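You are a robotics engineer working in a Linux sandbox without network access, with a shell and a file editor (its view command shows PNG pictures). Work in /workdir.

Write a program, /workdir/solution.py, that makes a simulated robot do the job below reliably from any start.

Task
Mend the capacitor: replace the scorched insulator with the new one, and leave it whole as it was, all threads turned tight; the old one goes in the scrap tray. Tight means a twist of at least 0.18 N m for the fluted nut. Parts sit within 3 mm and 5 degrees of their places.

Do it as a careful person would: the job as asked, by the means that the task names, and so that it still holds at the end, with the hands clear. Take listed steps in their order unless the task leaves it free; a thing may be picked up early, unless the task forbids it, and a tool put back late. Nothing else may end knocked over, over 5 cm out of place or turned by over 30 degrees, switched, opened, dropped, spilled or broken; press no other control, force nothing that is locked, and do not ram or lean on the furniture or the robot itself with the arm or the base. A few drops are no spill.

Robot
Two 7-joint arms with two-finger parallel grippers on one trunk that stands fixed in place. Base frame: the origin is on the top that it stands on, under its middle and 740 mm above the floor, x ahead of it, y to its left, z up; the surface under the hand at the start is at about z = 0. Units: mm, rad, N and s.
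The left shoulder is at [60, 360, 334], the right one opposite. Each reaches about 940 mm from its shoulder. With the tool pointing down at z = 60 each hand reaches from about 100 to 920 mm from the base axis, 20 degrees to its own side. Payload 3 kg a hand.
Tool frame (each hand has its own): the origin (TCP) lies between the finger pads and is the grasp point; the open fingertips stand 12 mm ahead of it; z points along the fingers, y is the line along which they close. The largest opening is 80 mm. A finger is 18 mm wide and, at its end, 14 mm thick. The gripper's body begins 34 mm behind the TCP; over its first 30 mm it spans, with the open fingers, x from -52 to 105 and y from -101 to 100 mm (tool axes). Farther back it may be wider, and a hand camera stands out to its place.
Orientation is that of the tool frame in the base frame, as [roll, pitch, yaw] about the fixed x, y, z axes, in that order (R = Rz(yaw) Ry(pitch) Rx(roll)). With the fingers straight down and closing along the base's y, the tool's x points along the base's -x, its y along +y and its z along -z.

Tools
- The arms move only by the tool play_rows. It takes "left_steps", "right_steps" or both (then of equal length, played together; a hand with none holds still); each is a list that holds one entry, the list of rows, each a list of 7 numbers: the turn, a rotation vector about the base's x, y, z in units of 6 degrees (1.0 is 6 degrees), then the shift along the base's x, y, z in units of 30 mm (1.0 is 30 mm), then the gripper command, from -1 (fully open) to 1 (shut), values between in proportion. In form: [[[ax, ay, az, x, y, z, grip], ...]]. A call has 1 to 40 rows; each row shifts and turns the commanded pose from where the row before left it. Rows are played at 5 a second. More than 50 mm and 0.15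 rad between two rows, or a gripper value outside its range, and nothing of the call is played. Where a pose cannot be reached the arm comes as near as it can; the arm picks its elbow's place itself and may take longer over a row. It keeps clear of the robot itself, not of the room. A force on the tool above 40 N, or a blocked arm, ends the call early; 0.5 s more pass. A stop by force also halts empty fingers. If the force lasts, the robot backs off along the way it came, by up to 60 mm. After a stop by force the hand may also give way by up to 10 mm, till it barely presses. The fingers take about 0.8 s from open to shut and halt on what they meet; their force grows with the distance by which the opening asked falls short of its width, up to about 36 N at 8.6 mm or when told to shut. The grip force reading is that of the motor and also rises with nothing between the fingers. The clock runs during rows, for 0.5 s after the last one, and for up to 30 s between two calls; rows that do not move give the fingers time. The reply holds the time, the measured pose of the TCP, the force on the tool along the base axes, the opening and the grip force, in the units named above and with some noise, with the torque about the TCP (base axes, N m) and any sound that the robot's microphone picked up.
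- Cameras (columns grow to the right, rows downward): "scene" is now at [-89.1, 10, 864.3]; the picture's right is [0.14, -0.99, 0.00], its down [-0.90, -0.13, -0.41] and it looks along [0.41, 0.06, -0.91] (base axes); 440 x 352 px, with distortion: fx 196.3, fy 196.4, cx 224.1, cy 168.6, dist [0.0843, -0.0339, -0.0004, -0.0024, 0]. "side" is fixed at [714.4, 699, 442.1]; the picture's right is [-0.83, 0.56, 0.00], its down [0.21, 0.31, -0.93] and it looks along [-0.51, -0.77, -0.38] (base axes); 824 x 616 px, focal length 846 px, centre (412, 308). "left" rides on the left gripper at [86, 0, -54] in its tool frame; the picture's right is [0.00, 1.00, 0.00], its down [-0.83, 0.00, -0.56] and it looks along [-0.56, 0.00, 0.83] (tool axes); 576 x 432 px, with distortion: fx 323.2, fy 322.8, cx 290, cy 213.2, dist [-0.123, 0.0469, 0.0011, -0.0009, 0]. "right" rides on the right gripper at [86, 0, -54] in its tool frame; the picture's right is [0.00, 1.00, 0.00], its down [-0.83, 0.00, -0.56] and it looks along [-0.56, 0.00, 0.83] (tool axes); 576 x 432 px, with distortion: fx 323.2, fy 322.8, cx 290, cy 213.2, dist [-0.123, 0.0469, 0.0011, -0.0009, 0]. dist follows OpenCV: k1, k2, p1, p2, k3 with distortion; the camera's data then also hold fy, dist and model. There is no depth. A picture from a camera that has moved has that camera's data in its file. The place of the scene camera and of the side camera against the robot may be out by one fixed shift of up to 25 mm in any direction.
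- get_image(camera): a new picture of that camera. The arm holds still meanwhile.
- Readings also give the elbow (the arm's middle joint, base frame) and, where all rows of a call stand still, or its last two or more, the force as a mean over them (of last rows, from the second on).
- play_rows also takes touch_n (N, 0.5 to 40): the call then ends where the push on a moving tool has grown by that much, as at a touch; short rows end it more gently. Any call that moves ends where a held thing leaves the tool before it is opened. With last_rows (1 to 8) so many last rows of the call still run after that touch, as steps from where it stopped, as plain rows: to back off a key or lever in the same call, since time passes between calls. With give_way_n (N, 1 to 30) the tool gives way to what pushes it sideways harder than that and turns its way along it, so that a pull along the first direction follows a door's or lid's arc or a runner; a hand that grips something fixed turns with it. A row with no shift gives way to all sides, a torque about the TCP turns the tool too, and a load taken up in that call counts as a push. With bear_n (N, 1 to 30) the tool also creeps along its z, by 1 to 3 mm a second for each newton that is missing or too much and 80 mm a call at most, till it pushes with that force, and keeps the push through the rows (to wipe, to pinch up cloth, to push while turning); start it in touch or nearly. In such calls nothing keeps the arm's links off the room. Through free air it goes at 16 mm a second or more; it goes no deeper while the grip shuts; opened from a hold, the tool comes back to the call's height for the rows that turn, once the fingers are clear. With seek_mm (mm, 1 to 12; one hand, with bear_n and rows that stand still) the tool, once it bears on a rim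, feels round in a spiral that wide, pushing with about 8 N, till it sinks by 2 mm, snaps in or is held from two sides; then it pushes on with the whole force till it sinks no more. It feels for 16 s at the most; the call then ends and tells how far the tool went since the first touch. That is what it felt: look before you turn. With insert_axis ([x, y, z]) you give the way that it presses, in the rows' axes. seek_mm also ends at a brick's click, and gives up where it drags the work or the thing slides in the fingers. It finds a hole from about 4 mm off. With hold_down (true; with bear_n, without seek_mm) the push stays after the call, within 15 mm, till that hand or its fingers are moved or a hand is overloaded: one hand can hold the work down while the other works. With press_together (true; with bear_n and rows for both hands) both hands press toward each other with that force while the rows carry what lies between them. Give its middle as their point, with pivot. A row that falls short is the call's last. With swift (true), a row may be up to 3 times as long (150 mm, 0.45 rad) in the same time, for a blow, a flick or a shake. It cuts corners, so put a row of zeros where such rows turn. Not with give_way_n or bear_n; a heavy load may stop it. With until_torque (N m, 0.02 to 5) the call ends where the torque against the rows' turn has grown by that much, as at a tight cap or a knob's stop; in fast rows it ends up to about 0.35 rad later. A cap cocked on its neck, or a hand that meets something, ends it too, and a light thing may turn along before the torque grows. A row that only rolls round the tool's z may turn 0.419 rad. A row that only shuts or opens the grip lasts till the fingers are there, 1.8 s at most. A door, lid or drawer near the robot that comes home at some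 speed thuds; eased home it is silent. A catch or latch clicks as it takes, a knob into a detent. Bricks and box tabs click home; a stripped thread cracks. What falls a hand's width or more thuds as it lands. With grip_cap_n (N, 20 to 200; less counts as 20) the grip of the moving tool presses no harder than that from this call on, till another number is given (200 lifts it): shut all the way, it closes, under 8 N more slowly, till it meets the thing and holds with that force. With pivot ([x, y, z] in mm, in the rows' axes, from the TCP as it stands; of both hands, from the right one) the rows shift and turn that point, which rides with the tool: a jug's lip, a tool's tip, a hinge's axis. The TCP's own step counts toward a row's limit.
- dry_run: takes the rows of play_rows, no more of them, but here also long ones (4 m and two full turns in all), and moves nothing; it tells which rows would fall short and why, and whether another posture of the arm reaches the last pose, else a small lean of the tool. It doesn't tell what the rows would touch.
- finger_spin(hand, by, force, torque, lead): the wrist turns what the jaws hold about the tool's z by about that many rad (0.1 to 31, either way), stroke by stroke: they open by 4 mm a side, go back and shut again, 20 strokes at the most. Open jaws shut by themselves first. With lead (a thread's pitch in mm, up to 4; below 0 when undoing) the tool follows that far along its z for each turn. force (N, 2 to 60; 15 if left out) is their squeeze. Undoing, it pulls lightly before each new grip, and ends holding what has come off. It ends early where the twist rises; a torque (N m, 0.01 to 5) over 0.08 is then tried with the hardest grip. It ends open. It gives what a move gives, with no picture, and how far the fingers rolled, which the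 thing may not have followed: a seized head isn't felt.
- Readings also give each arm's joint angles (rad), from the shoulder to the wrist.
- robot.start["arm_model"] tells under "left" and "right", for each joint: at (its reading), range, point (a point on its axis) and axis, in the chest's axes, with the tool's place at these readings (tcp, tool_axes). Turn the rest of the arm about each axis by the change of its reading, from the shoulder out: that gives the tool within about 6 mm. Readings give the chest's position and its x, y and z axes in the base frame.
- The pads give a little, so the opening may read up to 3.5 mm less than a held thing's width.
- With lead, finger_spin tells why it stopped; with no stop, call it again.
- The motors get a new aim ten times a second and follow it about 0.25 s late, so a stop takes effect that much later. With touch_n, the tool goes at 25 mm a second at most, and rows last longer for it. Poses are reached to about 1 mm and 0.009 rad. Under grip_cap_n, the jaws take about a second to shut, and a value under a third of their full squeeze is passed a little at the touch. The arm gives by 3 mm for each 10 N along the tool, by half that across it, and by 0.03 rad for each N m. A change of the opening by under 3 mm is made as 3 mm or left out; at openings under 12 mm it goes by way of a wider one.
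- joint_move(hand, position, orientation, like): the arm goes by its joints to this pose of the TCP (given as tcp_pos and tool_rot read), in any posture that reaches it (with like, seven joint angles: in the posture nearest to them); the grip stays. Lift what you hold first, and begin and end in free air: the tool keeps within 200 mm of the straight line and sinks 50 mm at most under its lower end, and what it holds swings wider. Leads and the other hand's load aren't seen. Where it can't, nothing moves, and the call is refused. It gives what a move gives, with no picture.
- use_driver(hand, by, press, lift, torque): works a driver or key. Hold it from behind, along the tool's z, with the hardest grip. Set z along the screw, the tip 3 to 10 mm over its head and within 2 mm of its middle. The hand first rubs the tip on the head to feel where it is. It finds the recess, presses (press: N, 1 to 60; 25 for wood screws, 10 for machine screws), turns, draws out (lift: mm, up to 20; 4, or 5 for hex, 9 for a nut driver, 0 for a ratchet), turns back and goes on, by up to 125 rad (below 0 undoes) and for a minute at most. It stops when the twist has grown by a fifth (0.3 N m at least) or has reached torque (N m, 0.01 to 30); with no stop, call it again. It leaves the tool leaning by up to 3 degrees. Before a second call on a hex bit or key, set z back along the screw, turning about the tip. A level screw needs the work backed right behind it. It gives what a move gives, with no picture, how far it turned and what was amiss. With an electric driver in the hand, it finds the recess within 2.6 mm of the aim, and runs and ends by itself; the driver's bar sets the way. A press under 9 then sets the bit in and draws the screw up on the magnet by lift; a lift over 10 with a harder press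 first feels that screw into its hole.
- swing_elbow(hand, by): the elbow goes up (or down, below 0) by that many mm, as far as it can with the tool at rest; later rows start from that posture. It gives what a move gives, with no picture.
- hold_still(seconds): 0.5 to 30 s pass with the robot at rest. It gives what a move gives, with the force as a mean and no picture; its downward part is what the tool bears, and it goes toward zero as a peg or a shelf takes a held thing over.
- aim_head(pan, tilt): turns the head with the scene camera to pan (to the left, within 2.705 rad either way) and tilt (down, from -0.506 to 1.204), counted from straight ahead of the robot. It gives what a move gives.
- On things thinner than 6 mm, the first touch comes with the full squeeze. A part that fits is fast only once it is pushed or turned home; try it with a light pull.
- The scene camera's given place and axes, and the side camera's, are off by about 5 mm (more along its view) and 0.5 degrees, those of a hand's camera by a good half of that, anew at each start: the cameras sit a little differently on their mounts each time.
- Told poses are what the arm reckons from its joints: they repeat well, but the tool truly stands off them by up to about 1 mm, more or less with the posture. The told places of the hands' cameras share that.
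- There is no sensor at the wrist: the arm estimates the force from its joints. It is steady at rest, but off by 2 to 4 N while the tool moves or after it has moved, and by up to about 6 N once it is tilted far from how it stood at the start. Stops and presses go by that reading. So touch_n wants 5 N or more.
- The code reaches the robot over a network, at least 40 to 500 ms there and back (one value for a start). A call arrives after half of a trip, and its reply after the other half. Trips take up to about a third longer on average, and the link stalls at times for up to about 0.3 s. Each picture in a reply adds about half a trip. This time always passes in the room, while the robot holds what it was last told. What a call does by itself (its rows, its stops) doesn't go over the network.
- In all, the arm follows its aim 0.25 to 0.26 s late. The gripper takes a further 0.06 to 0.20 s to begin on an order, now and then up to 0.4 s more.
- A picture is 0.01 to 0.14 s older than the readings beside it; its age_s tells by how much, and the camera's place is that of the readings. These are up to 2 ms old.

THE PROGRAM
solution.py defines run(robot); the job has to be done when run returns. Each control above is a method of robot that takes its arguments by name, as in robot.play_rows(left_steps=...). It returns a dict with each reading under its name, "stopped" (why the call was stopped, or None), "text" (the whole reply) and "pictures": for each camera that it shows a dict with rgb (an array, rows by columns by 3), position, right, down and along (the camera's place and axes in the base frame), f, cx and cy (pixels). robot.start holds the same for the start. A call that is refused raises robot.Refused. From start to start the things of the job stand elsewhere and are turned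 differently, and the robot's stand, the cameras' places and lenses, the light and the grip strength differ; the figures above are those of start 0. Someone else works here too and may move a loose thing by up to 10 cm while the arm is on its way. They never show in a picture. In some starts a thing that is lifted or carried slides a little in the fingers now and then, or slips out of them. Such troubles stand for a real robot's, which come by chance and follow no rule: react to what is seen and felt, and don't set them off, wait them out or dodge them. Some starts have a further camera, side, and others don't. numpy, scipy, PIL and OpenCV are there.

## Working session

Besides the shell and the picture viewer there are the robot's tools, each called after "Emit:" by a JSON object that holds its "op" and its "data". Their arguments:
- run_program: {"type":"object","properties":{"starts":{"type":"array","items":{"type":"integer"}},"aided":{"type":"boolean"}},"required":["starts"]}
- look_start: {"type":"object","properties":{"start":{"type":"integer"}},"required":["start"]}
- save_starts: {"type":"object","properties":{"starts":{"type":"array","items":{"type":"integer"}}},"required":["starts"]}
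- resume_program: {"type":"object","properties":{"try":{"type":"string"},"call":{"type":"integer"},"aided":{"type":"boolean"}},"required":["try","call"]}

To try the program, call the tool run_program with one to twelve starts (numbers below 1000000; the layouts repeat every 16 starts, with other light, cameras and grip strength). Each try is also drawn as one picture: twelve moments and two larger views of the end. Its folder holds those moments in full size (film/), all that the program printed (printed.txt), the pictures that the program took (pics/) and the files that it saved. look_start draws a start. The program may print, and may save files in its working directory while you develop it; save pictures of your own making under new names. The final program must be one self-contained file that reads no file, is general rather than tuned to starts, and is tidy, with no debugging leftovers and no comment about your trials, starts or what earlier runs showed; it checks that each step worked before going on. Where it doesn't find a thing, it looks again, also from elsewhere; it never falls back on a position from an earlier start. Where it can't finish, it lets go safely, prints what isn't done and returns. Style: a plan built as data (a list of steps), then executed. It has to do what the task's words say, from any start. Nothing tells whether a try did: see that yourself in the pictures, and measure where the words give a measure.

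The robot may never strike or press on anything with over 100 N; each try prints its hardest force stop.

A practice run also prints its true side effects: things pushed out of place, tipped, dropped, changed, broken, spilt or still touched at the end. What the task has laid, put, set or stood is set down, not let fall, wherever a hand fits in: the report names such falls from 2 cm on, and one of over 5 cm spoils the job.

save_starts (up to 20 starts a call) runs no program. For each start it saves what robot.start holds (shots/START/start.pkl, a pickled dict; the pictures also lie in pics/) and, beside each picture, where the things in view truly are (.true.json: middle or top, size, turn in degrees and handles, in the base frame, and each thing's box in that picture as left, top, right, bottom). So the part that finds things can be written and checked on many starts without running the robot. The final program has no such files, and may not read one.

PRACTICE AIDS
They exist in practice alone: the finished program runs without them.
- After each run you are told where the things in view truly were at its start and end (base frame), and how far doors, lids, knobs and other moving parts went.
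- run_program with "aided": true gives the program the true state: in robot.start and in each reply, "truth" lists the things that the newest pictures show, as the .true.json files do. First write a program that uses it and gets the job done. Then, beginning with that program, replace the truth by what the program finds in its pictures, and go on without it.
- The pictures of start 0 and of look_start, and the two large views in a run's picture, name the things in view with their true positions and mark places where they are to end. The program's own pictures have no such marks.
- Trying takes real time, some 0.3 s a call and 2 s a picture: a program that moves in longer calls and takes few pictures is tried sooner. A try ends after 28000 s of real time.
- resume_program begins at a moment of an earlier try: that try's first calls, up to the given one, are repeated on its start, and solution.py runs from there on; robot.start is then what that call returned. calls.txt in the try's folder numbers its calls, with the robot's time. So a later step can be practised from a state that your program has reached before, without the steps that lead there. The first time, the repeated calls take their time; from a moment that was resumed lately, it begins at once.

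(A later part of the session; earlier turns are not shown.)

```bash
cd /workdir; cat src/c_bench.py
```

```text
# ---------------------------------------------------------------- the bench

XS, YS = np.arange(-40.0, 800, 4), np.arange(-560.0, 640, 4)
CELLS = lattice(XS, YS).reshape(len(XS), len(YS), 2)
OUTLOOKS = ((400, 60, -0.6), (480, -40, 0.1), (330, -60, 1.5), (250, 220, 1.9))   # spot on the table, hand's yaw
UNKNOWN_HEIGHT = 30   # how high anything may stand that the program doesn't know of


def cell_values(values, points):
    i, j = (np.clip(np.rint((points[..., k] - t[0]) / 4).astype(int), 0, len(t) - 1) for k, t in enumerate((XS, YS)))
    return values[i, j]


def seen_from(pose, xy):
    """Points of the table in the frame of the pose."""
    return (xy[..., :2] - pose[:2]) @ frame(pose * TURN)[:2, :2]


def gap_to(thing, xy):
    """How far these points of the table lie outside the thing's footprint; below 0 inside it."""
    return (np.abs(seen_from(thing.pose, xy)) - np.array([thing.kind.length, thing.kind.width]) / 2).max(-1)


def relief(pose, kind, solids, margin):
    """A map of how high the solids of a thing at this pose stand, each widened by the margin."""
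    heights = np.full(CELLS.shape[:2], -np.inf)
    near = np.abs(CELLS - pose[:2]).max(-1) < 0.6 * kind.length + 2 * margin + 30
    local = seen_from(pose, CELLS[near])
    tops = np.max([solid.heights(local, margin) for solid in bodies(solids)], 0)
    heights[near] = pose[2] + tops + local @ frame(pose)[2, :2]
    return heights


def footprint(kind, margin=0.0):
    return lattice(*(ticks(-size / 2 - margin, size / 2 + margin, 12) for size in (kind.length, kind.width)))


def wound_ways(pose, step):
    """The pose, turned about its own z by all whole steps that the wrist could follow."""
    turns = step * np.arange(-math.ceil(8 / step), math.ceil(8 / step) + 1)
    return compose(pose + (wrap(pose[3]) - pose[3]) * TURN, pose_at(yaw=turns))


class Bench:
    """What is where, how to see it, and how to get about among it. The right arm does all the work."""

    def __init__(self, robot):
        self.robot = robot
        self.arm, self.idle_arm = Arm(robot, "right"), Arm(robot, "left")
        self.arm.pillars = pillars_about(self.idle_arm)
        self.leaflet = Thing("leaflet", LEAFLET)
        self.capacitor = Thing("capacitor", CHASSIS)
        self.tray = Thing("scrap tray", TRAY)
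        self.things = {thing.name: thing for thing in (
            self.leaflet, self.capacitor, self.tray,
            Thing("new insulator", NEW_INSULATOR, seat=(0, 48)),
            Thing("scorched insulator", OLD_INSULATOR, seat=(0, 48), mounted=True),
            Thing("terminal plate", TERMINAL_PLATE, seat=(0, 53), mounted=True),
            Thing("clamp bridge", BRIDGE, seat=(0, 59), mounted=True),
            Thing("first nut", NUT, seat=(STUDS[0], 69), mounted=True),
            Thing("second nut", NUT, seat=(STUDS[1], 69), mounted=True))}
        self.bare = None   # a map of the bare table
        self.work_yaw = 0.0   # the hand's yaw for the work at the capacitor
        self.twist = 0.0   # turns the hand a little for each new go, so that it sees things from elsewhere

    # what is where

    def mounted(self):
        return [thing for thing in self.things.values() if thing.mounted]

    def standing(self):
        """The things that are known to lie about by themselves."""
        return [thing for thing in self.things.values()
                if thing.pose is not None and not thing.mounted and thing is not self.arm.load]

    def seat_of(self, part, chassis=None):
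        return compose(self.capacitor.pose if chassis is None else chassis, pose_at(part.seat[0], 0, part.seat[1]))

    def pose_of(self, thing):
        return self.seat_of(thing) + thing.lift * UP if thing.mounted else thing.pose

    def shape(self, thing):
        solids = list(thing.kind.solids)
        for part in self.mounted() if thing is self.capacitor else ():
            z = part.seat[1] + part.lift
            solids += [replace(solid, x=solid.x + part.seat[0], bottom=solid.bottom + z, top=solid.top + z)
                       for solid in bodies(part.kind.solids)]
        return solids

    def levels(self, thing, xy, reach):
        """The heights at which the thing could lie within reach of xy."""
        levels = [REST_HEIGHT, 0.0] if thing.kind is NEW_INSULATOR else [0.0]
        for other, level in ((self.tray, TRAY_FLOOR), (self.capacitor, BASE_TOP)):
            if thing.seat and thing.pose is not None and other.pose is not None and gap_to(other, xy) < reach:
                levels.append(level)
        return levels

    def resting_pose(self, thing):
        """The thing's pose at the height of what it lies on, if that is known."""
        pose = self.pose_of(thing)
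        level = min(self.levels(thing, pose, 0), key=lambda z: abs(z - pose[2]))
        near_enough = 2.5 if thing.fell else 6 + 2 * self.arm.doubt
        return at_height(pose, level) if abs(level - pose[2]) < near_enough else pose

    def heights(self, margin, without=()):
        """A map of how high the things stand, each widened by the margin."""
        heights = np.full(CELLS.shape[:2], -np.inf)
        for thing in self.standing():
            if thing not in without:
                heights = np.maximum(heights, relief(thing.pose, thing.kind, self.shape(thing), margin))
        return heights

    def floor(self, places, points, margin, without=(), ground=-6.0):
        """For each place the height under which these points of the hand, or the forearm, would meet something."""
        points = np.concatenate([spread_out(places, points), spread_out(self.arm.flanges(places), FOREARM)], -2)
        heights = np.maximum(self.heights(margin, without), ground)
        return places[..., 2] + (cell_values(heights, points) - points[..., 2]).max(-1)

    def safe_level(self, places):
        """For each place the height at which the hand and its load pass well over everything."""
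        return self.floor(places, self.arm.underside(), 15, ground=UNKNOWN_HEIGHT) + 15

    def awkwardness(self, places, points, without=(), rise=100.0):
        """A cost for how near the hand comes to the robot and to things at these places; infinite where it can't go."""
        clearance = self.arm.clearance(places, rise)
        costs = np.where(clearance > 3, 1.5 * np.maximum(25 - clearance, 0), np.inf)
        for margin, cost in ((3, np.inf), (8, 60), (16, 20)):
            able = np.flatnonzero(np.isfinite(costs))
            costs[able[self.floor(places[able], points, margin, without) > places[able, 2] + 1.5]] += cost
        return costs

    # getting about

    def route(self, goal, *then):
        """A path over everything to above the goal that the arm can follow, and on to the places then; or None."""
        arm, ways = self.arm, self.arm.ways_to(goal)
        levels, apart = self.safe_level(ways), distance(ways[:, :, None], ways[:, None])
        ways[..., 2] = np.maximum(ways[..., 2], (levels[:, None] - np.maximum(apart - 100, 0)).max(-1))
        end = at_height(goal, max(goal[2], levels[0, -1]))
        ways = np.array([[(arm.goal + way[0]) / 2, *way, end] for way in ways])
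        costs = ways[..., 2].mean(1) + 2 * np.arange(len(ways)) + np.maximum(8 - arm.clearance(ways), 0).sum(1)
        for way in ways[[*costs.argsort()[:3], -1]]:
            trial = [way[0], *way[1:-2:2], *way[-2:], *then]
            if arm.rows_in_reach(trial) == len(trial):
                return way[1:]
        return None

    def rise(self, z):
        """Go straight up to z, feeling the way out from among things."""
        arm = self.arm
        clear = min(z, self.floor(arm.goal, arm.underside(), 3, ground=17) + 3)
        if clear > arm.goal[2] + 1 and arm.feel(clear, force=12) and arm.feel(clear, pace=2, force=12):
            raise Setback("the hand was held back on its way up")
        if z > arm.goal[2] + 1:
            arm.follow(at_height(arm.goal, z), pace=20)

    def come_clear(self):
        self.rise(self.safe_level(self.arm.goal))

    def travel(self, goal):
        """Go over everything to the goal, or as near above it as things allow."""
        arm, path = self.arm, self.route(goal)
        if path is None:
            raise Setback("the hand has no way past the rest of the robot")
        self.rise(path[0, 2])
        arm.follow(*path)
        if arm.goal[2] > self.floor(arm.goal, arm.underside(), 30, ground=0) + 35:
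            arm.straighten()

    def choose(self, places, costs, purpose):
        """The cheapest of the places that the arm can get to."""
        costs = costs + 4 * np.abs(places[:, 3] - self.arm.goal[3])
        for _ in range(6):
            if not np.isfinite(costs).any():
                break
            best = places[costs.argmin()]
            if self.route(best + 30 * UP, best) is not None:
                return best
            costs[mismatch(places, best) < 22] = np.inf
        raise Setback(f"the hand has no way to {purpose}")

    # seeing

    def look_at(self, spot, z, yaw, ahead=25.0, aside=0.0):
        """Take a picture with the spot about that far ahead of the hand and to either side of it."""
        arm = self.arm
        x, y, yaws = lattice(ahead + np.arange(-30, 121, 15), np.arange(-165, 166, 15),
                             yaw + np.arange(-40, 41) * math.pi / 16).T
        places = compose(pose_at(*spot[:2], z, yaws), pose_at(-x, -y))
        costs = (np.abs(x - ahead) + 1.5 * np.abs(np.abs(y) - aside) + 70 * np.abs(wrap(yaws - yaw))
                 + 0.05 * distance(places, arm.goal) + np.where(arm.clearance(places) > 12, 0, np.inf))
        places, costs = places[costs.argsort()[:4000]], np.sort(costs)[:4000]
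        self.travel(self.choose(places, costs + 3 * np.maximum(self.safe_level(places) - z, 0), "look from"))
        return arm.look()

    def hidden_by(self, view, things):
        """The view with these things in the way."""
        return view.screened_by([(inverse(view.hand) @ frame(self.pose_of(thing)), bodies(self.shape(thing)))
                                 for thing in things])

    def seen_past(self, view, thing):
        """The view with all that may hide the thing: fingers, load, leaflet and capacitor."""
        if self.arm.load:
            view = view.screened_by([(frame(self.arm.hold), bodies(self.arm.load.kind.solids))])
        return self.hidden_by(view, [other for other in (self.leaflet, self.capacitor)
                                     if other is not thing and other in self.standing()])

    def believable(self, thing, pose):
        """Whether the thing would lie on something at this pose, and not where something else is."""
        for other in [self.leaflet] if thing.fell else [self.leaflet, self.capacitor]:
            if other is not thing and other.pose is not None and gap_to(other, pose) < 8 and thing is not self.leaflet:
                return False
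        twins = [self.pose_of(other) for other in self.standing() + self.mounted()
                 if other is not thing and other.kind.solids == thing.kind.solids and self.capacitor.pose is not None]
        borne = np.abs(np.subtract(self.levels(thing, pose, 0), pose[2])).min() < 6 + 2 * self.arm.doubt
        return (borne or thing.fell) and all(np.linalg.norm(pose[:3] - twin[:3]) > 12 for twin in twins)

    def candidates(self, thing, views, reach):
        """Fits (support, pose) of the thing in the views: where it was, else round about there."""
        last, kind, solids, spread = thing.pose, thing.kind, self.shape(thing), leeway(thing.kind, self.arm.doubt)
        starts = []
        if last is not None and not thing.lost:
            support, pose = fit(views, solids, on_table, last, spread)
            if support > kind.sure + 0.1:
                yield support, pose
            starts = [last + pose_at(*shift) for shift in kind.grain * lattice((-1, 0, 1), (-1, 0, 1))]
        middle = last * LEVEL if last is not None and reach < 300 else pose_at(350, 50, 0, -math.pi / 2)
        for level in self.levels(thing, middle, reach):
            starts += likely_poses(views, kind, at_height(middle, level), reach, partial(self.believable, thing))
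        yield from best_fits(views, solids, on_table, starts, spread)

    def recognise(self, thing, views, reach=130.0):
        """Look for the thing in the views, within reach of where it was last. Returns whether it was found."""
        kind, last, views = thing.kind, thing.pose, [self.seen_past(view, thing) for view in views]
        for support, pose in self.candidates(thing, views, reach):
            as_known = last is not None and not thing.lost and distance(pose, last) < 15
            if (support > kind.sure * (0.6 if len(views) == len(OUTLOOKS) else 1.0)
                    and self.believable(thing, pose) and (as_known or has_hue(views, kind, pose))):
                if last is not None and kind.period:
                    pose = compose(pose, kind.period * round((last[3] - pose[3]) / kind.period) * TURN)
                thing.pose, thing.lost = pose, False
                if thing is self.capacitor and self.arm.doubt < 2:
                    self.pinpoint_studs(views)
                return True
        return False

    def pinpoint_studs(self, views):
        """Refine the capacitor's pose from its chassis alone, as the parts have some play on the studs."""
        views = [self.hidden_by(view, self.mounted()) for view in views]
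        support, pose = fit(views, CHASSIS.solids, on_table, self.capacitor.pose, pose_at(1, 1, 0.5, 0.01), (3, 2, 2))
        if support > 0.45:
            self.capacitor.pose = pose

    def survey(self, *things):
        """Look over the whole table, each time from a little elsewhere, for the things and for bare table."""
        outlooks = sorted(OUTLOOKS, key=lambda outlook: outlook[2], reverse=bool(self.arm.goal[3] > 0.8))
        views = [self.look_at((x, y), 400, yaw + self.twist, ahead=110) for x, y, yaw in outlooks]
        missing = [thing.name for thing in things if not self.recognise(thing, views, reach=420)]
        if missing:
            raise Setback("not found: " + ", ".join(missing))
        beside = [spread_out(thing.pose, thing.kind.border[:, :2] + 30 * thing.kind.border[:, 2:4])
                  for thing in self.standing() if thing is not self.leaflet]
        borne = np.vstack([spread_out(thing.pose, footprint(thing.kind, 40)) for thing in self.standing()]
                          + [self.idle_arm.shoulder[:2] + 60, self.arm.shoulder[:2] - 60])
        amid = ((CELLS > borne.min(0)) & (CELLS < borne.max(0))).all(-1)
        self.bare = amid & bare_table([self.seen_past(view, None) for view in views], XS, YS, np.vstack(beside))

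    def hunt(self, thing):
        """Look for a thing that isn't where it was: from higher up, from other sides, then all over."""
        aside, yaw = 120.0 if self.arm.load else 0.0, self.arm.goal[3] + self.twist
        for turn in (0.0, 2.1, -2.1):
            if self.recognise(thing, [self.look_at(thing.pose, 260, yaw + turn, ahead=50, aside=aside)], reach=200):
                return
        self.survey(thing)

    def track_down(self, part):
        """Find a part that has fallen: back on the studs, or anywhere else."""
        yaw = self.arm.goal[3] + self.twist
        views = [self.look_at(part.pose, 220, yaw + turn, ahead=45) for turn in (0.0, 2.1, -2.1)]
        if distance(part.pose, self.capacitor.pose) < 150 and self.recognise(self.capacitor, views):
            seat, past = self.seat_of(part), [self.seen_past(view, part) for view in views]
            starts = [seat + lift * UP for lift in ((0, 4, 8, 12) if part.kind is NUT else (0,))]
            support, pose = best_fits(past, part.kind.solids, on_table, starts, pose_at(1, 1, 2, 0.01))[0]
            if support > part.kind.sure and distance(pose, seat) < 3 and has_hue(past, part.kind, pose):
                part.mounted, part.lost, part.lift = True, False, max(pose[2] - seat[2], 0.0) * (part.kind is NUT)
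                return
        if not self.recognise(part, views, reach=170):
            self.survey(part)

    def sight(self, thing, view):
        """Update the thing's pose from the view. Returns whether it was about where it was thought to be."""
        before = thing.pose
        if not self.recognise(thing, [view]):
            self.hunt(thing)
            return False
        return mismatch(at_height(thing.pose, before[2]), before) < 22

    def calibrate(self, thing):
        """Find how the hand's camera truly sits, from pictures of one thing from all sides."""
        arm, views, poses, first_yaw = self.arm, [], [], self.arm.goal[3] + self.twist
        for z, turn in ((260, 0.0), (180, 1.5), (150, 3.0), (180, -1.5), (140, 0.0)):
            view = self.look_at(thing.pose, z, first_yaw + turn, ahead=35)
            if self.sight(thing, view):
                views.append(self.seen_past(view, thing))
                poses.append(thing.pose)
            elif poses and distance(thing.pose, poses[-1]) > 25:
                views, poses = [], []
        if len(views) < 4:
            raise Setback(f"too few good pictures of the {thing.name} to calibrate the camera")
        equations = [np.hstack([-np.eye(3)[:, :2], view.hand[:3, :3]]) for view in views] + [0.05 * np.eye(5)[2:]]
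        sides = [-pose[:3] for pose in poses] + [np.zeros(3)]
        x, y, *shift = np.linalg.lstsq(np.vstack(equations), np.concatenate(sides), rcond=None)[0]
        support, found = fit(views, self.shape(thing),
                             lambda p, view: inverse(view.hand @ frame(p[6:]) @ arm.mount) @ frame(p[:6]),
                             np.append(pose_at(x, y, 0, poses[-1][3]), pose_at(*shift)),
                             np.append(pose_at(3, 3, 0, 0.03), pose_at(3, 3, 3, 0.006, 0.006, 0.006)), (6, 4, 3, 2, 2))
        if support < 0.65:
            raise Setback("the pictures for the camera's calibration do not agree")
        arm.mount, arm.doubt, thing.pose = frame(found[6:]) @ arm.mount, 1.0, found[:6]

    def check_hold(self, view):
        """Measure how the load sits in the fingers. Returns whether the picture shows that clearly."""
        arm, kind = self.arm, self.arm.load.kind
        spread = pose_at(3, 0.7, 2, 0.02, 0.04, 0.01) if kind.period else pose_at(0.1, 0.7, 3, 0, 0.01)
        support, hold = fit([view], kind.solids, in_hand, arm.hold, spread)
        if support < 0.7:
            xs, zs = ticks(-18, 18, 3) if kind.grip.play else (-3, 0, 3), ticks(-15, 9, 3)
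            slides = lattice(xs, zs, (-0.2, -0.1, -0.05, 0, 0.05, 0.1, 0.2) if kind.period else [0])
            starts = [arm.hold + pose_at(x, 0, z, 0, pitch) for x, z, pitch in slides]
            support, hold = max((support, hold), best_fits([view], kind.solids, in_hand, starts, spread)[0],
                                key=lambda found: found[0])
        if support > kind.sure:
            arm.hold = hold
        return support > kind.sure

    def in_place(self, part, view):
        """Whether the view shows the part on its seat."""
        seat = self.seat_of(part)
        view = self.hidden_by(view, [other for other in self.mounted() if other.seat[1] > part.seat[1]])
        support, pose = fit([view], part.kind.solids, on_table, seat, pose_at(1, 1, 0, 0.01))
        return support > 0.4 and mismatch(pose, seat) < 3.2
```

```bash
cd /workdir; cat src/d_handling.py
```

```text
# ---------------------------------------------------------------- handling

LEANS = (0.0, -0.2, 0.25, 0.5)   # how the hand may lean about the line along which its jaws close
LOWEST_OVER_STUD = STUD_TOP - 32   # for the TCP, where the gripper's body is over a stud


class Handling(Bench):
    """Picking parts up, setting them down and turning nuts."""

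    # picking up

    def overhangs(self, thing):
        """Whether the fingers can reach down past the thing's underside."""
        return self.resting_pose(thing)[2] > BASE_TOP and not thing.fell

    def grasps(self, thing):
        """The places at which the hand could take the thing, and how awkward each is."""
        grip, pose = thing.kind.grip, self.resting_pose(thing)
        free = thing.seat and not thing.mounted
        slide, lean = lattice(ticks(-grip.play, grip.play, 5), LEANS if free else [0]).T
        height = grip.height - grip.spare * self.overhangs(thing) + tip_depth(lean) - tip_depth(0)
        ways = wound_ways(pose, math.pi if grip.play else 0.05)
        places = compose(ways[:, None], pose_at(slide, 0, height, 0, lean)).reshape(-1, 6)
        costs = np.tile(3 * np.abs(slide) + 60 * (lean != 0) + 200 * np.abs(lean), len(ways))
        costs += 25 * np.abs(np.sin(places[:, 3] - pose[3])) * bool(thing.kind.period)
        own = (thing, self.capacitor) if thing.mounted else (thing,)
        return places, costs + self.awkwardness(places, hand_underside(grip.opening), own)

    def home_in(self, thing, grasp):
        """Come down over the grasp, correcting it from pictures. Returns it, or None if the thing has moved."""
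        arm, offset = self.arm, relative(self.resting_pose(thing), grasp)
        self.come_clear()
        arm.set_jaws(thing.kind.grip.opening)
        self.travel(grasp + 95 * UP)
        for above in (95, 40):
            if arm.goal[2] > grasp[2] + above + 1:
                arm.follow(at_height(grasp, arm.goal[2]))
                if arm.feel(grasp[2] + above) and arm.feel(grasp[2] + above, pace=2):
                    raise Setback(f"the hand met something above the {thing.name}")
            if not self.sight(self.capacitor if thing.mounted else thing, arm.look()):
                return None
            grasp = compose(self.resting_pose(thing), offset)
        return grasp

    def approach(self, thing, grasps=None):
        """Bring the open fingers round the thing."""
        arm, grasps = self.arm, grasps or self.grasps
        for _ in range(5):
            if not np.isfinite(grasps(thing)[1]).any():
                self.hunt(self.capacitor if thing.mounted else thing)
            grasp = self.home_in(thing, self.choose(*grasps(thing), f"grip the {thing.name}"))
            if grasp is not None:
                arm.settle(grasp + 40 * UP)
                arm.feel(grasp[2] + 6)
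                for _ in range(2):
                    if not arm.feel(grasp[2], pace=2) or arm.goal[2] < grasp[2] + 2:
                        return
                raise Setback(f"the fingers met something on their way round the {thing.name}")
        raise Setback(f"the {thing.name} was not where the pictures had shown it")

    def pick(self, part):
        arm = self.arm
        self.approach(part)
        if part.kind.grip.spare and not self.overhangs(part):
            arm.touch_down(arm.goal[2])
            arm.ease_off()
        arm.shut_on(part)
        self.lift_off(part)

    def lift_off(self, part):
        """Lift the gripped part clear of the studs or of what it lay on."""
        arm, was_mounted, low = self.arm, part.mounted, self.arm.goal[2]
        part.pose = self.resting_pose(part)
        arm.take_up(part)
        clear = low + (self.capacitor.pose[2] + STUD_TOP + 10 - part.pose[2] if was_mounted else 25)
        if arm.feel(clear, pace=4, force=12):
            arm.feel(arm.goal[2] - 3, pace=2)
            if arm.feel(clear, pace=2, force=14):
                arm.feel(low, pace=2)
                arm.let_go()
                part.mounted = was_mounted
                raise Setback(f"the {part.name} would not come away")
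        part.lift = 0.0

    def sits_well(self):
        """Whether the load is held level, by its middle and deep enough."""
        kind, clear = self.arm.load.kind, self.check_hold(self.arm.look())
        x, _, z, _, pitch, roll = self.arm.hold
        return (clear and abs(x) < (36 if kind.grip.play else 4) and max(abs(pitch), abs(roll)) < 0.07
                and max(2 - kind.height, -24) < z + tip_depth(0) < 14)

    def fetch(self, part):
        """Get the part into the hand, level and by its middle, if need be by way of the table."""
        for _ in range(4):
            if not self.arm.load:
                self.pick(part)
            if self.sits_well():
                return
            self.lay_aside(part)
        raise Setback(f"the {part.name} would not sit well in the fingers")

    # setting down

    def berths(self, part):
        """The poses on bare table at which the hand can lay and take the part, and how awkward each is."""
        def jaws(kind):
            return Box(22, kind.grip.opening + 28, 0, 1)

        kind, free = part.kind, self.bare & np.isinf(self.heights(6, [part]))
        for other in self.things.values():
            if other is not part and other.berth is not None:
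                free &= np.isinf(relief(other.berth, other.kind, [*other.kind.solids, jaws(other.kind)], 4))
        room = cv2.distanceTransform(free.astype(np.uint8), cv2.DIST_L2, 5) * 4
        x, y = CELLS[::3, ::3][room[::3, ::3] > kind.width / 2 + 6].T
        yaws = self.arm.azimuth(pose_at(x, y)) + np.arange(-4, 12)[:, None] * math.pi / 8
        poses = pose_at(x, y, 0, yaws).reshape(-1, 6)
        needed = np.vstack([footprint(kind), lattice((-11, 11), np.array([-0.5, 0.5]) * jaws(kind).width)])
        elbow_room = cell_values(room, spread_out(poses, needed)).min(-1)
        poses, elbow_room = poses[elbow_room > 5], elbow_room[elbow_room > 5]
        clearance = self.arm.clearance(poses + kind.grip.height * UP, rise=110)
        costs = (0.15 * distance(poses, self.capacitor.pose) + 3 * np.abs(poses[:, 3] - self.work_yaw)
                 + 2 * np.maximum(24 - elbow_room, 0) + 0.6 * np.maximum(80 - clearance, 0)
                 + 0.6 * np.maximum(150 - gap_to(self.leaflet, poses), 0))
        poses, costs = poses[costs.argsort()[:1500]], np.sort(costs)[:1500]
        return poses, costs + self.awkwardness(poses + kind.grip.height * UP, hand_underside(kind.grip.opening), [part])

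    def set_down(self, place, level, gap=14.0):
        """Lower the load at the place onto the level, and let go. Returns False if it met something else."""
        arm, part = self.arm, self.arm.load
        self.travel(place + 30 * UP)
        self.check_hold(arm.look())
        if arm.touch_down(arm.lowered_to(level, place)[2]) > 5:
            return False
        arm.ease_off(1.8)
        arm.let_go(gap)
        part.pose[2] = level
        self.rise(arm.goal[2] + 40)
        return True

    def lay_aside(self, part):
        """Set the held part down on bare table, where the hand can take it again."""
        arm = self.arm
        for _ in range(4):
            poses, costs = self.berths(part)
            places = arm.lowered_to(0.0, arm.places_for(poses + math.pi * round(arm.hold[3] / math.pi) * TURN))
            place = self.choose(places, costs + self.awkwardness(places, arm.underside()), f"lay the {part.name} aside")
            if self.set_down(place, 0.0):
                part.berth = part.pose
                return
            self.bare &= distance(CELLS, place) > part.kind.length / 2 + 30
        raise Setback(f"the {part.name} met something wherever it was to be laid")

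    def aim_at(self, thing, options):
        """Choose among the places that options() offers at the thing, after a look at it from beside the load."""
        purpose = f"bring the {self.arm.load.name} to the {thing.name}"
        for _ in range(4):
            if self.sight(thing, self.look_at(thing.pose, 150, self.choose(*options(), purpose)[3], aside=105)):
                return self.choose(*options(), purpose)
        raise Setback(f"the {thing.name} was not where the pictures had shown it")

    def tray_places(self):
        """The places at which the hand could lay its load into the tray, and how awkward each is."""
        arm, ways, slides = self.arm, wound_ways(self.tray.pose, math.pi), ticks(-22, 22, 4)
        places = arm.lowered_to(TRAY_FLOOR, arm.places_for(compose(ways[:, None], pose_at(slides)).reshape(-1, 6)))
        return places, np.tile(np.abs(slides), len(ways)) + self.awkwardness(places, arm.underside(), [self.tray])

    def seat_places(self):
        """The places at which the hand could seat its load, and how awkward each is."""
        arm, period = self.arm, self.arm.load.kind.period
        seats = wound_ways(self.seat_of(arm.load), period or 0.05)
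        places, reversed_ = arm.places_for(seats), np.abs(wrap(seats[:, 3] - self.capacitor.pose[3])) * bool(period)
        return places, 12 * reversed_ + self.awkwardness(places, arm.underside(), [self.capacitor], rise=60)

    def lower_onto_studs(self, part):
        """Thread the held part onto the studs and lower it as far as it goes."""
        arm, is_nut = self.arm, part.kind is NUT
        turn = compose(self.aim_at(self.capacitor, self.seat_places), arm.hold)[3] - self.capacitor.pose[3]

        def over_seat(height):
            return arm.places_for(self.seat_of(part) + height * UP + turn * TURN)

        studs = STUD_TOP - part.seat[1]
        self.travel(over_seat(studs + 15))
        view = arm.look()
        if not self.check_hold(view):
            raise Setback(f"the {part.name} has shifted in the fingers")
        if is_nut and not self.sight(self.capacitor, view):
            raise Setback("the capacitor has moved")
        arm.settle(over_seat(studs + 7))
        if arm.bear_down(over_seat(studs - 8)[2]) and arm.place[2] > over_seat(studs - 5)[2]:
            arm.seek()
        if arm.place[2] > over_seat(studs - 5)[2]:
            raise Setback(f"the {part.name} did not find the studs")
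        rest = over_seat((THREAD_LENGTH + 1) * is_nut)[2]
        if abs(arm.hold[0]) > 18 and rest < LOWEST_OVER_STUD:
            rest = LOWEST_OVER_STUD
            arm.bear_down(rest)
        else:
            arm.touch_down(rest)
        if arm.place[2] > rest + 4:
            raise Setback(f"the {part.name} stuck {arm.place[2] - rest:.0f} mm above its seat")

    # nuts

    def sweeps(self, nut, chassis=None, margin=0.0):
        """The unbroken runs of places through which the hand can roll on the nut."""
        places = wound_ways(self.seat_of(nut, chassis) + NUT.grip.height * UP, 0.05)
        able = self.arm.clearance(places, rise=10) > margin
        able &= self.floor(places, hand_underside(NUT.grip.opening), 10, [self.capacitor]) < places[:, 2]
        return [places[first:last] for first, last in np.flatnonzero(np.diff([0, *able, 0])).reshape(-1, 2)]

    def turning_grasps(self, nut):
        """Like the grasps, but the more awkward the less the hand can roll from there."""
        places, costs = self.grasps(nut)
        span = np.zeros(len(places))
        for run in self.sweeps(nut):
            span[(places[:, 3] > run[0, 3] - 0.01) & (places[:, 3] < run[-1, 3] + 0.01)] = np.ptp(run[:, 3])
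        return places, costs + 100 / (span + 0.1)

    def stroke_range(self, nut):
        """With the fingers round the nut: the least and the most yaw that the hand can roll to."""
        arm, ends = self.arm, []
        run = min(self.sweeps(nut), key=lambda run: np.abs(run[:, 3] - arm.goal[3]).min(), default=[arm.goal])
        for end in (run[0][3], run[-1][3]):
            way = np.linspace(arm.goal, pose_at(*arm.goal[:3], end), 38)
            ends.append(way[max(arm.rows_in_reach(way) - 1, 0), 3])
        spare = 0.1 + 0.05 * (ends[1] - ends[0])
        low, high = ends[0] + spare, ends[1] - spare
        if high - low < 0.4:
            raise Setback(f"the hand has no room to turn the {nut.name}")
        return low, min(high, low + 4.4)

    def measure_lift(self, nut):
        """With the open fingers round the nut: see how far above its seat it stands."""
        view, capacitor = self.arm.look(), self.capacitor
        support, pose = fit([view], self.shape(capacitor), on_table, capacitor.pose, pose_at(2, 2, 0.5, 0.02))
        if support < 0.35 or distance(pose, capacitor.pose) > 5:
            raise Setback("the capacitor has moved")
        capacitor.pose = pose
        self.pinpoint_studs([view])
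        seat = self.seat_of(nut)
        view = view.screened_by([(inverse(view.hand) @ frame(seat), [Peg(2.9, 0, STUD_TOP - nut.seat[1])])])
        starts = [seat + lift * UP for lift in (nut.lift, 0, 2, 4, 6, 8)]
        support, pose = best_fits([view], NUT.solids, on_table, starts, pose_at(0.05, 0.05, 2))[0]
        if support < 0.35:
            raise Setback(f"the {nut.name} is not to be seen between the fingers")
        nut.lift = float(np.clip(pose[2] - seat[2], 0, THREAD_LENGTH + 1))

    def reach_round(self, nut, yaw):
        """Roll the open fingers about the nut to the yaw, and centre them on it."""
        self.arm.roll(yaw)
        self.arm.settle(pose_at(*self.pose_of(nut)[:3], yaw) + NUT.grip.height * UP, within=0.8)

    def stroke(self, nut, start, end, press=0.0):
        """Grip the nut at the yaw start and turn it to end, following its thread."""
        arm = self.arm
        self.reach_round(nut, start)
        arm.shut_on(nut)
        lift = float(np.clip(nut.lift + (end - start) * PITCH / (2 * math.pi), 0, THREAD_LENGTH + 0.5))
        if press:
            arm.play([arm.goal - press * UP])
        arm.roll(end, np.clip(lift - nut.lift, -0.2 * abs(end - start), 0.2 * abs(end - start)))
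        nut.lift = lift

    def unscrew(self, nut):
        """Turn the nut off its stud and lift it away."""
        arm = self.arm
        self.approach(nut, self.turning_grasps)
        low, high = self.stroke_range(nut)
        self.measure_lift(nut)
        unseen = 0.0
        for _ in range(math.ceil(20 * math.pi / (high - low))):
            self.stroke(nut, low, high)
            if nut.lift > THREAD_LENGTH - 1:
                place, z = arm.goal, arm.place[2]
                if not arm.feel(place[2] + 6, pace=1, force=6.5) and arm.place[2] > z + 4:
                    nut.lift += arm.place[2] - z
                    return self.lift_off(nut)
                arm.play(paced([arm.goal, place], 2, 1))
            arm.set_jaws(NUT.grip.opening - 2)
            unseen += high - low
            if unseen > 8:
                unseen = 0.0
                self.measure_lift(nut)
        raise Setback(f"the {nut.name} did not come off its stud")

    def run_down(self, nut, low, high):
        """With the fingers round the nut: turn it down its thread till it is nearly home."""
        for _ in range(12):
            self.measure_lift(nut)
            if nut.lift < 0.8:
                return
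            turn = min((nut.lift - 0.4) / PITCH * 2 * math.pi, 2 * 4.4)
            strokes = math.ceil(turn / (high - low) - 0.01)
            for _ in range(strokes):
                self.stroke(nut, high, high - turn / strokes, press=1.0 if nut.lift > THREAD_LENGTH - 1.5 else 0.0)
                self.arm.set_jaws(NUT.grip.opening - 2)
        raise Setback(f"the {nut.name} did not run down its thread")
```

```bash
cd /workdir; cat src/e_job.py; cat dev/harness.py; cat build.py
```

```text
# ---------------------------------------------------------------- the steps

class Job(Handling):
    """The steps of the plan. Each can be begun again after a setback, from whatever state that left."""

    home = None   # where the capacitor stood, if it had to be shifted

    def get_ready(self):
        """Raise both hands and park the left one, with its shoulder turned away from the work."""
        for arm in (self.arm, self.idle_arm):
            arm.follow(at_height(arm.goal * LEVEL, max(arm.goal[2], 380)))
        spot = arm.shoulder[:2] + PARKING_RADIUS * heading(PARKING_AZIMUTH)
        arm.follow(*arm.curve(arm.goal, pose_at(*spot, PARKING_HEIGHT, PARKING_AZIMUTH)))
        arm.straighten(tolerance=0.15)
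        self.arm.pillars = pillars_about(arm)

    def elbow_room(self, chassis):
        """How far the hand could roll on either nut of a capacitor at this pose, if it can handle the plates there."""
        costs = self.awkwardness(wound_ways(chassis + 60 * UP, math.pi), hand_underside(80), [self.capacitor])
        return min(max((np.ptp(run[:, 3]) for run in self.sweeps(nut, chassis, margin=12)), default=0)
                   for nut in self.things.values() if nut.kind is NUT) if costs.min() < 30 else 0.0

    def shift_capacitor(self, pose):
        """Slide the whole capacitor to the pose, taking some of its weight."""
        def grasps_for_both_ends(capacitor):
            places, costs = self.grasps(capacitor)
            there = compose(pose + math.pi * round((capacitor.pose[3] - pose[3]) / math.pi) * TURN,
                            relative(capacitor.pose, places))
            return places, costs + self.awkwardness(there, hand_underside(40), [capacitor], rise=50)

        arm, capacitor = self.arm, self.capacitor
        for grip in CAPACITOR_GRIPS:
            capacitor.kind = replace(CHASSIS, grip=grip)
            if grasps_for_both_ends(capacitor)[1].min() < 40:
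                break
        self.approach(capacitor, grasps_for_both_ends)
        arm.shut_on(capacitor)
        arm.take_up(capacitor)
        start, goal = arm.goal, at_height(arm.places_for(pose) * LEVEL, arm.goal[2])
        goal[3] = start[3] + wrap(goal[3] - start[3], math.pi)
        arm.play(paced([start, start + 4 * UP, goal + 4 * UP], 3, 0.02))
        arm.ease_off()
        arm.let_go()
        self.sight(capacitor, self.look_at(capacitor.pose, 170, arm.goal[3], ahead=35))

    def work_site(self):
        """The nearest pose on free table that leaves the hand enough room to work on the capacitor."""
        here = self.capacitor.pose
        free = self.bare | np.isfinite(relief(here, CHASSIS, CHASSIS.solids, 25))
        free &= np.isinf(self.heights(12, [self.capacitor]))
        shifts = sorted(lattice(ticks(-156, 156, 12), ticks(-156, 156, 12)), key=np.linalg.norm)
        sites = [here + pose_at(*shift) for shift in shifts if np.linalg.norm(shift) < 160 and cell_values(
            free, spread_out(np.linspace(here, here + pose_at(*shift), 4), footprint(CHASSIS, 4))).all()]
        for enough in (4.4, 2.2, 1.0):
            for site in [here, *sites]:
                if self.elbow_room(site) > (enough / 2 + 0.5 if site is here else enough):
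                    return site
        raise Setback("there is no room to work on the capacitor")

    def make_room(self, capacitor):
        """Shift the capacitor a little, if it stands too near the robot for the hand."""
        site = self.work_site()
        if distance(site, capacitor.pose) > 1:
            self.home = capacitor.pose if self.home is None else self.home
            self.shift_capacitor(site)
            if distance(site, capacitor.pose) > 12:
                raise Setback("the capacitor did not get to where it was to stand")
        ways = wound_ways(capacitor.pose + 60 * UP, math.pi)
        costs = self.awkwardness(ways, hand_underside(80), [capacitor])
        self.work_yaw = ways[(costs + 10 * np.abs(ways[:, 3] - self.arm.azimuth(ways) - 0.8)).argmin(), 3]

    def keep_room_for(self, *parts):
        """Choose a berth on the table for each of the parts that will need one, in this order."""
        for part in parts:
            if part.mounted or self.grasps(part)[1].min() > 45:
                poses, costs = self.berths(part)
                part.berth = poses[costs.argmin()] if np.isfinite(costs).any() else None
                if part.berth is None and part.mounted:
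                    self.survey()
                    raise Setback(f"there is no room for the {part.name} on the table")

    def take_off(self, part):
        """Take the part off the capacitor and lay it aside."""
        if part.mounted and part.kind is NUT and not part.fell:
            self.unscrew(part)
        elif not self.arm.load:
            self.pick(part)
        self.check_hold(self.arm.look())
        self.lay_aside(part)

    def lies_in_tray(self, part):
        return gap_to(self.tray, spread_out(part.pose, footprint(part.kind))).max() < 0 and part.pose[2] < 12

    def scrap(self, part):
        """Take the part off the capacitor and lay it in the scrap tray."""
        arm = self.arm
        if part.mounted or arm.load or not self.lies_in_tray(part):
            self.fetch(part)
            if not self.set_down(self.aim_at(self.tray, self.tray_places), TRAY_FLOOR, gap=7):
                raise Setback(f"the {part.name} met something on its way into the tray")
        self.sight(self.tray, self.look_at(self.tray.pose, 180, arm.goal[3] + self.twist))
        self.sight(part, arm.look())
        if not self.lies_in_tray(part):
            raise Setback(f"the {part.name} is not to be seen in the tray")

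    def put_on(self, part):
        """Put the part on the studs."""
        arm, is_nut = self.arm, part.kind is NUT
        if not part.mounted or part.fell:
            self.fetch(part)
            self.lower_onto_studs(part)
            arm.let_go()
            part.mounted, part.lift, part.berth = True, (THREAD_LENGTH + 1) * is_nut, None
        if not is_nut:
            self.rise(150)
            view = arm.look()
            if not self.sight(self.capacitor, view):
                raise Setback("the capacitor has moved")
            if not self.in_place(part, view):
                part.mounted, part.lost, part.fell = False, True, True
                raise Setback(f"the {part.name} is not to be seen on its seat")

    def screw_tight(self, nut):
        """Run the nut down and turn it till the twist rises, give it a firm turn more, and try the twist again."""
        arm, firm = self.arm, False
        self.approach(nut, self.turning_grasps)
        low, high = self.stroke_range(nut)
        self.run_down(nut, low, high)
        for torque in (0.3,) * 5 + (0.25,) * 4 + (0.21,) * 3:
            self.reach_round(nut, high)
            rolled = arm.spin(min(high - low, 2.0), torque)
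            self.measure_lift(nut)
            tight = rolled is not None and nut.lift < 0.9
            if tight and firm and rolled < 0.5:
                nut.lift = 0.0
                return
            firm = tight
            if firm:
                self.stroke(nut, high, high - 0.4)
                arm.set_jaws(NUT.grip.opening)
        raise Setback(f"the {nut.name} did not come tight")

    def put_back(self, capacitor):
        """Slide the capacitor back to where it stood, if it was shifted by more than a little."""
        if self.home is not None and distance(capacitor.pose, self.home) > 25:
            self.shift_capacitor(self.home)
            if distance(capacitor.pose, self.home) > 25:
                raise Setback("the capacitor is not back where it stood")

    def inspect(self, capacitor):
        """See that every part sits in its place."""
        view = self.look_at(capacitor.pose, 170, self.work_yaw, ahead=35)
        if not self.sight(capacitor, view):
            raise Setback("the capacitor has moved")
        astray = [part.name for part in self.mounted() if not self.in_place(part, view)]
        if astray:
            raise Setback("not seen in its place: " + ", ".join(astray))

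    def withdraw(self):
        self.travel(at_height(self.arm.in_the_open(self.arm.goal * LEVEL), 330))

    def recover(self):
        """After a setback: open empty fingers, come up out of the things, and find what has fallen."""
        arm = self.arm
        self.twist = wrap(self.twist + 0.31, 0.8)
        if arm.load is self.capacitor:
            arm.ease_off()
            arm.let_go()
        if not arm.load and arm.opening < arm.width - 5:
            arm.set_jaws(arm.width + 12)
        self.come_clear()
        for thing in self.things.values():
            if thing.lost:
                (self.hunt if thing is self.capacitor else self.track_down)(thing)

    def put_down(self):
        """Lay the load aside; where there is no room for that, set it on whatever is under the hand."""
        if self.arm.load:
            try:
                self.lay_aside(self.arm.load)
            finally:
                if self.arm.load:
                    self.arm.touch_down(-self.arm.hold[2])
                    self.arm.let_go()

    def give_up(self):
        """Put down what is held, and leave the hands clear."""
        for ending in (self.recover, self.put_down, self.withdraw):
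            try:
                ending()
            except (Setback, self.robot.Refused) as trouble:
                print(f"While letting go: {trouble}")


PLAN = [
    (Job.get_ready,),
    (Job.survey, "leaflet", "capacitor"),
    (Job.calibrate, "capacitor"),
    (Job.survey, "leaflet", "capacitor", "scrap tray", "new insulator"),
    (Job.make_room, "capacitor"),
    (Job.keep_room_for, "terminal plate", "clamp bridge", "new insulator", "first nut", "second nut"),
    (Job.take_off, "first nut"),
    (Job.take_off, "second nut"),
    (Job.take_off, "clamp bridge"),
    (Job.take_off, "terminal plate"),
    (Job.scrap, "scorched insulator"),
    (Job.put_on, "new insulator"),
    (Job.put_on, "terminal plate"),
    (Job.put_on, "clamp bridge"),
    (Job.put_on, "first nut"),
    (Job.screw_tight, "first nut"),
    (Job.put_on, "second nut"),
    (Job.screw_tight, "second nut"),
    (Job.put_back, "capacitor"),
    (Job.inspect, "capacitor"),
    (Job.withdraw,),
]
GOES = 8


def title(step):
    return " ".join([step[0].__name__.replace("_", " "), ", ".join(step[1:])]).strip()


def carry_out(job, step):
    """Have up to GOES goes at a step. Returns whether it worked."""
    action, *names = step
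    for go in range(GOES):
        try:
            if go:
                job.recover()
            action(job, *(job.things[name] for name in names))
            return True
        except (Setback, job.robot.Refused) as trouble:
            print(f"{title(step)}: {trouble}")
    return False


def run(robot):
    job = Job(robot)
    for number, step in enumerate(PLAN):
        if not carry_out(job, step):
            job.give_up()
            print("Not done: " + "; ".join(title(left) for left in PLAN[number:]))
            return
    print("The capacitor is mended and the scorched insulator lies in the scrap tray.")


# ================================================================ DEV HARNESS (never in the final build)
import pickle as _pk, time as _tm, traceback as _tb, os as _os, glob as _gl
_REPLAY = globals().get("_REPLAY")      # (folder, number of calls)
_STOP = globals().get("_STOP")
_EXP = globals().get("_EXP")            # file that takes over when the replay ends
class _Takeover(BaseException): pass
_real_run = run
_L = []
_state = dict(clock=0.0, depth=0, truth={}, n=0, log=None, pics=0)

def _log(*a):
    line = "%4d %6.1f %s%s" % (_state["n"], _state["clock"], " " * _state["depth"], " ".join(str(x) for x in a))
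    _state["log"].write(line + "\n"); _state["log"].flush()

def _r(x, d=1):
    if isinstance(x, Thing): return x.name
    if isinstance(x, View): return "view"
    if isinstance(x, Arm): return x.side
    if isinstance(x, np.ndarray):
        if x.ndim > 1 or x.size > 12: return "arr%s" % (x.shape,)
        if len(x) == 6 and abs(x[4:]).max() < 0.0005: x = x[:4]
        return "[" + " ".join(("%.1f" if i < 3 else "%.3f") % v for i, v in enumerate(x)) + "]"
    if isinstance(x, (float, np.floating)): return "%.2f" % x
    if isinstance(x, (list, tuple)): return "(" + ",".join(_r(v) for v in x[:5]) + ")"
    return str(x)

class _Spy:
    def __init__(s, robot, old=None):
        s._r, s._old, s.Refused = robot, old or [], robot.Refused
        s.start = s._old[0] if s._old else robot.start
        s._f = open("calls.pkl", "wb"); s._dump(s.start); s._old = s._old[1:]
    def _dump(s, x):
        _pk.dump(x, s._f); s._f.flush()
    def __getattr__(s, name):
        def call(**k):
            if s._old:
                nm, kk, r = s._old.pop(0)
                if nm != name: raise RuntimeError("replay diverged: %s / %s" % (nm, name))
                if name == "play_rows":
                    key = [q for q in k if q.endswith("_steps")][0]
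                    a, b = np.array(k[key]), np.array(kk.get(key, [[[0]]]))
                    if a.shape != b.shape or np.abs(a - b).max() > 0.02: _log("REPLAY DIFFERS", a.shape, b.shape)
                if isinstance(r, dict):
                    r = dict(r); r["pictures"] = {c: dict(p, rgb=cv2.imdecode(p["rgb"], 1)) for c, p in r.get("pictures", {}).items()}
            else:
                if _EXP and not _state.get("taken"): _state["taken"] = 1; raise _Takeover
                try: r = _inject(s._r, k) if name == "play_rows" and _DROP else getattr(s._r, name)(**k)
                except s._r.Refused as e: r = str(e)
            _state["n"] += 1
            if isinstance(r, str):
                s._dump((name, k, r)); _log("REFUSED", name, r); raise s.Refused(r)
            s._dump((name, k, dict(r, pictures={c: dict(p, rgb=cv2.imencode(".jpg", p["rgb"], [cv2.IMWRITE_JPEG_QUALITY, 100, cv2.IMWRITE_JPEG_SAMPLING_FACTOR, cv2.IMWRITE_JPEG_SAMPLING_FACTOR_444])[1] if _state["n"] > 900 else cv2.imencode(".png", p["rgb"], [cv2.IMWRITE_PNG_COMPRESSION, 6])[1]) for c, p in (r.get("pictures") or {}).items()})))
            _state["clock"] = r.get("clock", _state["clock"])
            if name == "get_image":
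                _state["truth"] = r.get("truth") or []; _log("PIC", k["camera"]); _watch()
            if name == "dry_run" and "fall short" in r["text"]: _log("dry:", r["text"].replace("\n", " / ")[:230])
            if name in ("finger_spin", "joint_move") or r.get("stopped") and "as much as" not in r["text"]:
                _log(name.upper(), {q: v for q, v in k.items() if "steps" not in q and name != "joint_move"}, [l for l in r["text"].split("\n") if not l.startswith(("left_", "right_", "chest", "head", "clock"))], r.get("right_tcp_pos"), r.get("right_width"), r.get("right_joint angles"))
            elif name == "play_rows":
                odd = [l for l in r["text"].split("\n") if not l.startswith(("left_", "right_", "chest", "head", "clock", "stops so far", "right joints", "left joints")) and "as much as" not in l]
                if odd: _log("NOTE", odd)
            return r
        return call

_DROP = globals().get("_DROP")          # chance per carried row that the harness lets the load fall
_rng = np.random.default_rng()
def _inject(robot, k):
    job = _state.get("job"); rows = k.get("right_steps", [[]])[0]
    if job is None or job.arm.load is None or not job.arm.load.seat or len(rows) < 3 or "bear_n" in k or _rng.random() > _DROP * len(rows) * (0.3 if "touch_n" in k else 1):
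        return robot.play_rows(**k)
    cut = _rng.integers(1, len(rows)); part = job.arm.load
    r = robot.play_rows(**dict(k, right_steps=[rows[:cut]]))
    if r["stopped"]: return r
    robot.play_rows(right_steps=[[[0, 0, 0, 0, 0, 0, max(1 - (part.kind.grip.width + 3.5) / 40, -1)]] * 3])
    r = robot.play_rows(right_steps=[[[0, 0, 0, 0, 0, 0, 1]]])
    _log("INJECTED DROP", part.name, "at", r["right_tcp_pos"], "w", r["right_width"])
    return dict(r, stopped="the held thing left the tool", text=r["text"] + "\nthe held thing left the tool")

def _watch():
    """Log true changes of things that the program doesn't expect."""
    seen, job = _state.setdefault("seen", {}), _state.get("job")
    for t in _state["truth"]:
        if "centre" not in t or t["name"] in ("stand-off", "lower plate"): continue
        c = np.array(t["centre"], float)
        mine = [q for q in job.things.values() if _TRUE.get(q.name, q.name) == t["name"]]
        known = [job.arm.load_pose() if q is job.arm.load else job.pose_of(q) for q in mine if (job.capacitor.pose if q.mounted else q.pose) is not None]
        off = min([np.linalg.norm(k[:2] - c[:2]) for k in known], default=None)
        old = seen.setdefault(t["name"], [])
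        new = bool(old) and min(np.linalg.norm(c - o) for o in old[-4:]) > 8
        if (new and off is not None and off > 12) or ((t.get("tilt") or 0) > 8 and new): _log("UNEXPECTED", t["name"], t["centre"], "yaw", t.get("yaw"), "tilt", t.get("tilt"), "was", old[-1])
        if new or not old: old.append(c)
    lost = [q for q in job.things.values() if q.lost]
    for q in lost: _log("LOST TRUTH", q.name, [(t["centre"], t.get("yaw"), t.get("tilt")) for t in _state["truth"] if t["name"] == _TRUE.get(q.name, q.name)])

_TRUE = {"capacitor": "capacitor chassis", "first nut": "fluted nut", "second nut": "fluted nut"}
def _truth(thing, near):
    c = [t for t in _state["truth"] if t["name"] == _TRUE.get(thing.name, thing.name) and "centre" in t]
    if not c or near is None: return ""
    t = min(c, key=lambda t: np.linalg.norm(np.array(t["centre"][:2]) - near[:2]))
    return "TRUE d=%s dz=%.0f dyaw=%.0f tilt=%s" % (np.round(near[:2] - t["centre"][:2], 1), near[2] + thing.kind.height / 2 - t["centre"][2], math.degrees(wrap(near[3] - math.radians(t["yaw"]), math.pi)) if thing.kind.period else 0, t.get("tilt"))

def _trace(cls, name, after=None, enter=True):
    f = getattr(cls, name)
    def g(self, *a, **k):
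        head = "%s(%s)" % (name, ",".join([_r(x) for x in a] + ["%s=%s" % (q, _r(v)) for q, v in k.items()]))
        if enter: _log(head); _state["depth"] += 1
        try: r = f(self, *a, **k)
        except Setback as e:
            if not hasattr(e, "seen"): e.seen = 1; _log("SETBACK", e)
            raise
        finally: _state["depth"] -= enter
        if after: _log("" if enter else head, "->", _r(r), after(self, *a))
        return r
    g.__name__ = name
    setattr(cls, name, g)

_fit0 = fit
def fit(views, solids, to_camera, start, spread, spans=(6, 3, 2, 2)):
    r = _fit0(views, solids, to_camera, start, spread, spans)
    if len(spans) > 1: _L.append(r)
    return r
def _best():
    r = sorted(_L, key=lambda f: -f[0]); _L.clear()
    keep = []
    for s, x in r:
        if all(np.linalg.norm(x[:3] - y[:3]) > 1.5 for _, y in keep): keep.append((s, x))
    return " ".join("%.2f%s" % (s, _r(x)) for s, x in keep[:2])

for _n in "survey hunt track_down approach lift_off fetch lay_aside set_down aim_at unscrew recover shift_capacitor run_down".split():
    _trace(Job, _n)
_trace(Job, "calibrate", lambda s, t: _best() + " " + "cam " + _r(s.arm.mount[:3, 3]) + _truth(t, t.pose))
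_trace(Job, "recognise", lambda s, t, *a: _best() + " " + _truth(t, t.pose), False)
_trace(Job, "check_hold", lambda s, *a: _best() + " hold " + _r(s.arm.hold) + " " + _truth(s.arm.load, s.arm.load_pose()), False)
_trace(Job, "in_place", lambda s, t, *a: _best() + " seat " + _r(s.seat_of(t)) + _truth(t, s.seat_of(t)), False)
_trace(Job, "measure_lift", lambda s, t: _best() + " lift %.2f " % t.lift + _truth(t, s.pose_of(t)), False)
_trace(Job, "lower_onto_studs", lambda s, t: "")
_trace(Job, "stroke_range", lambda s, t: "", False)
_trace(Job, "stroke", lambda s, t, *a: "z %.1f w %.1f e %s F %s" % (s.arm.place[2], s.arm.width, _r(s.arm.place - s.arm.goal), s.arm.reading[s.arm.side + "_ft_force"]), False)
_trace(Job, "travel", lambda s, *a: "at %s q %s" % (_r(s.arm.place), np.round(s.arm.reading[s.arm.side + "_joint angles"], 2).tolist()), False)
_trace(Arm, "feel", lambda s, *a: "at %s F %s" % (_r(s.place), s.reading[s.side + "_ft_force"]), False)
_trace(Arm, "touch_down", lambda s, *a: "", False)
_trace(Arm, "seek", lambda s, *a: "at %s" % _r(s.place), False)
_trace(Job, "work_site", lambda s, *a: "", False)
_trace(Job, "choose", lambda s, p, c, *a: "cheapest %.0f" % c.min(), False)
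_trace(Job, "keep_room_for", lambda s, *a: " ".join(_r(p.berth) for p in a), False)
_trace(Arm, "settle", lambda s, *a: "e %s trim %s" % (_r(s.place - s.goal), _r(s.trim)), False)
_trace(Arm, "take_up", lambda s, *a: "hold %s w %.1f f %s" % (_r(s.hold), s.width, s.reading[s.side + "_finger_force"]), False)
PLAN = [(getattr(Job, st[0].__name__), *st[1:]) for st in PLAN]

_carry0 = carry_out
def carry_out(job, step):
    _state["depth"] = 0; _log("=====", title(step), "real %.0f cpu %.0f" % (_tm.time() - _state["t0"], _tm.process_time()))
    _state["job"] = job
    if _STOP and title(step) == _STOP: raise SystemExit
    return _carry0(job, step)

def _load_calls(folder, n=10 ** 9):
    out = []
    with open(folder + "/calls.pkl", "rb") as f:
        try:
            while len(out) <= n: out.append(_pk.load(f))
        except EOFError: pass
    return out

def run(robot):
    _state["log"], _state["t0"] = open("log.txt", "w"), _tm.time()
    try:
        try: _real_run(_Spy(robot, _load_calls(*_REPLAY) if _REPLAY else None))
        except _Takeover:
            _state["depth"] = 0; exec(_EXP_SRC, dict(globals(), job=_state["job"]))
    except SystemExit:
        print("stopped early")
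    except Exception:
        _log(_tb.format_exc()); print(_tb.format_exc()[-900:])
    _log("END real %.0f" % (_tm.time() - _state["t0"]))
    print("calls", _state["n"], "clock %.0f" % _state["clock"], "real %.0f" % (_tm.time() - _state["t0"]))
"""build.py [dev [NAME=value ...]]: joins src/*.py into solution.py; dev appends the logging harness."""
import sys,glob
s="\n\n".join(open(f).read() for f in sorted(glob.glob('/workdir/src/[a-z]_*.py')))
if sys.argv[1:2]==['dev']:
    s+="\n"+"\n".join(sys.argv[2:])+"\n"+"".join("_EXP_SRC=%r\n"%open(eval(a[5:])).read() for a in sys.argv[2:] if a.startswith("_EXP="))+open('/workdir/dev/harness.py').read()
open('/workdir/solution.py','w').write(s); compile(s,'solution.py','exec'); print(len(s.split('\n')),'lines')
```

```bash
cd /workdir; python3 build.py; grep -n "_DROP\|harness\|truth" solution.py | head; awk 'length>120' solution.py | wc -l; nproc; cp -r src dev/v6
```

```text
1787 lines
0
2
```

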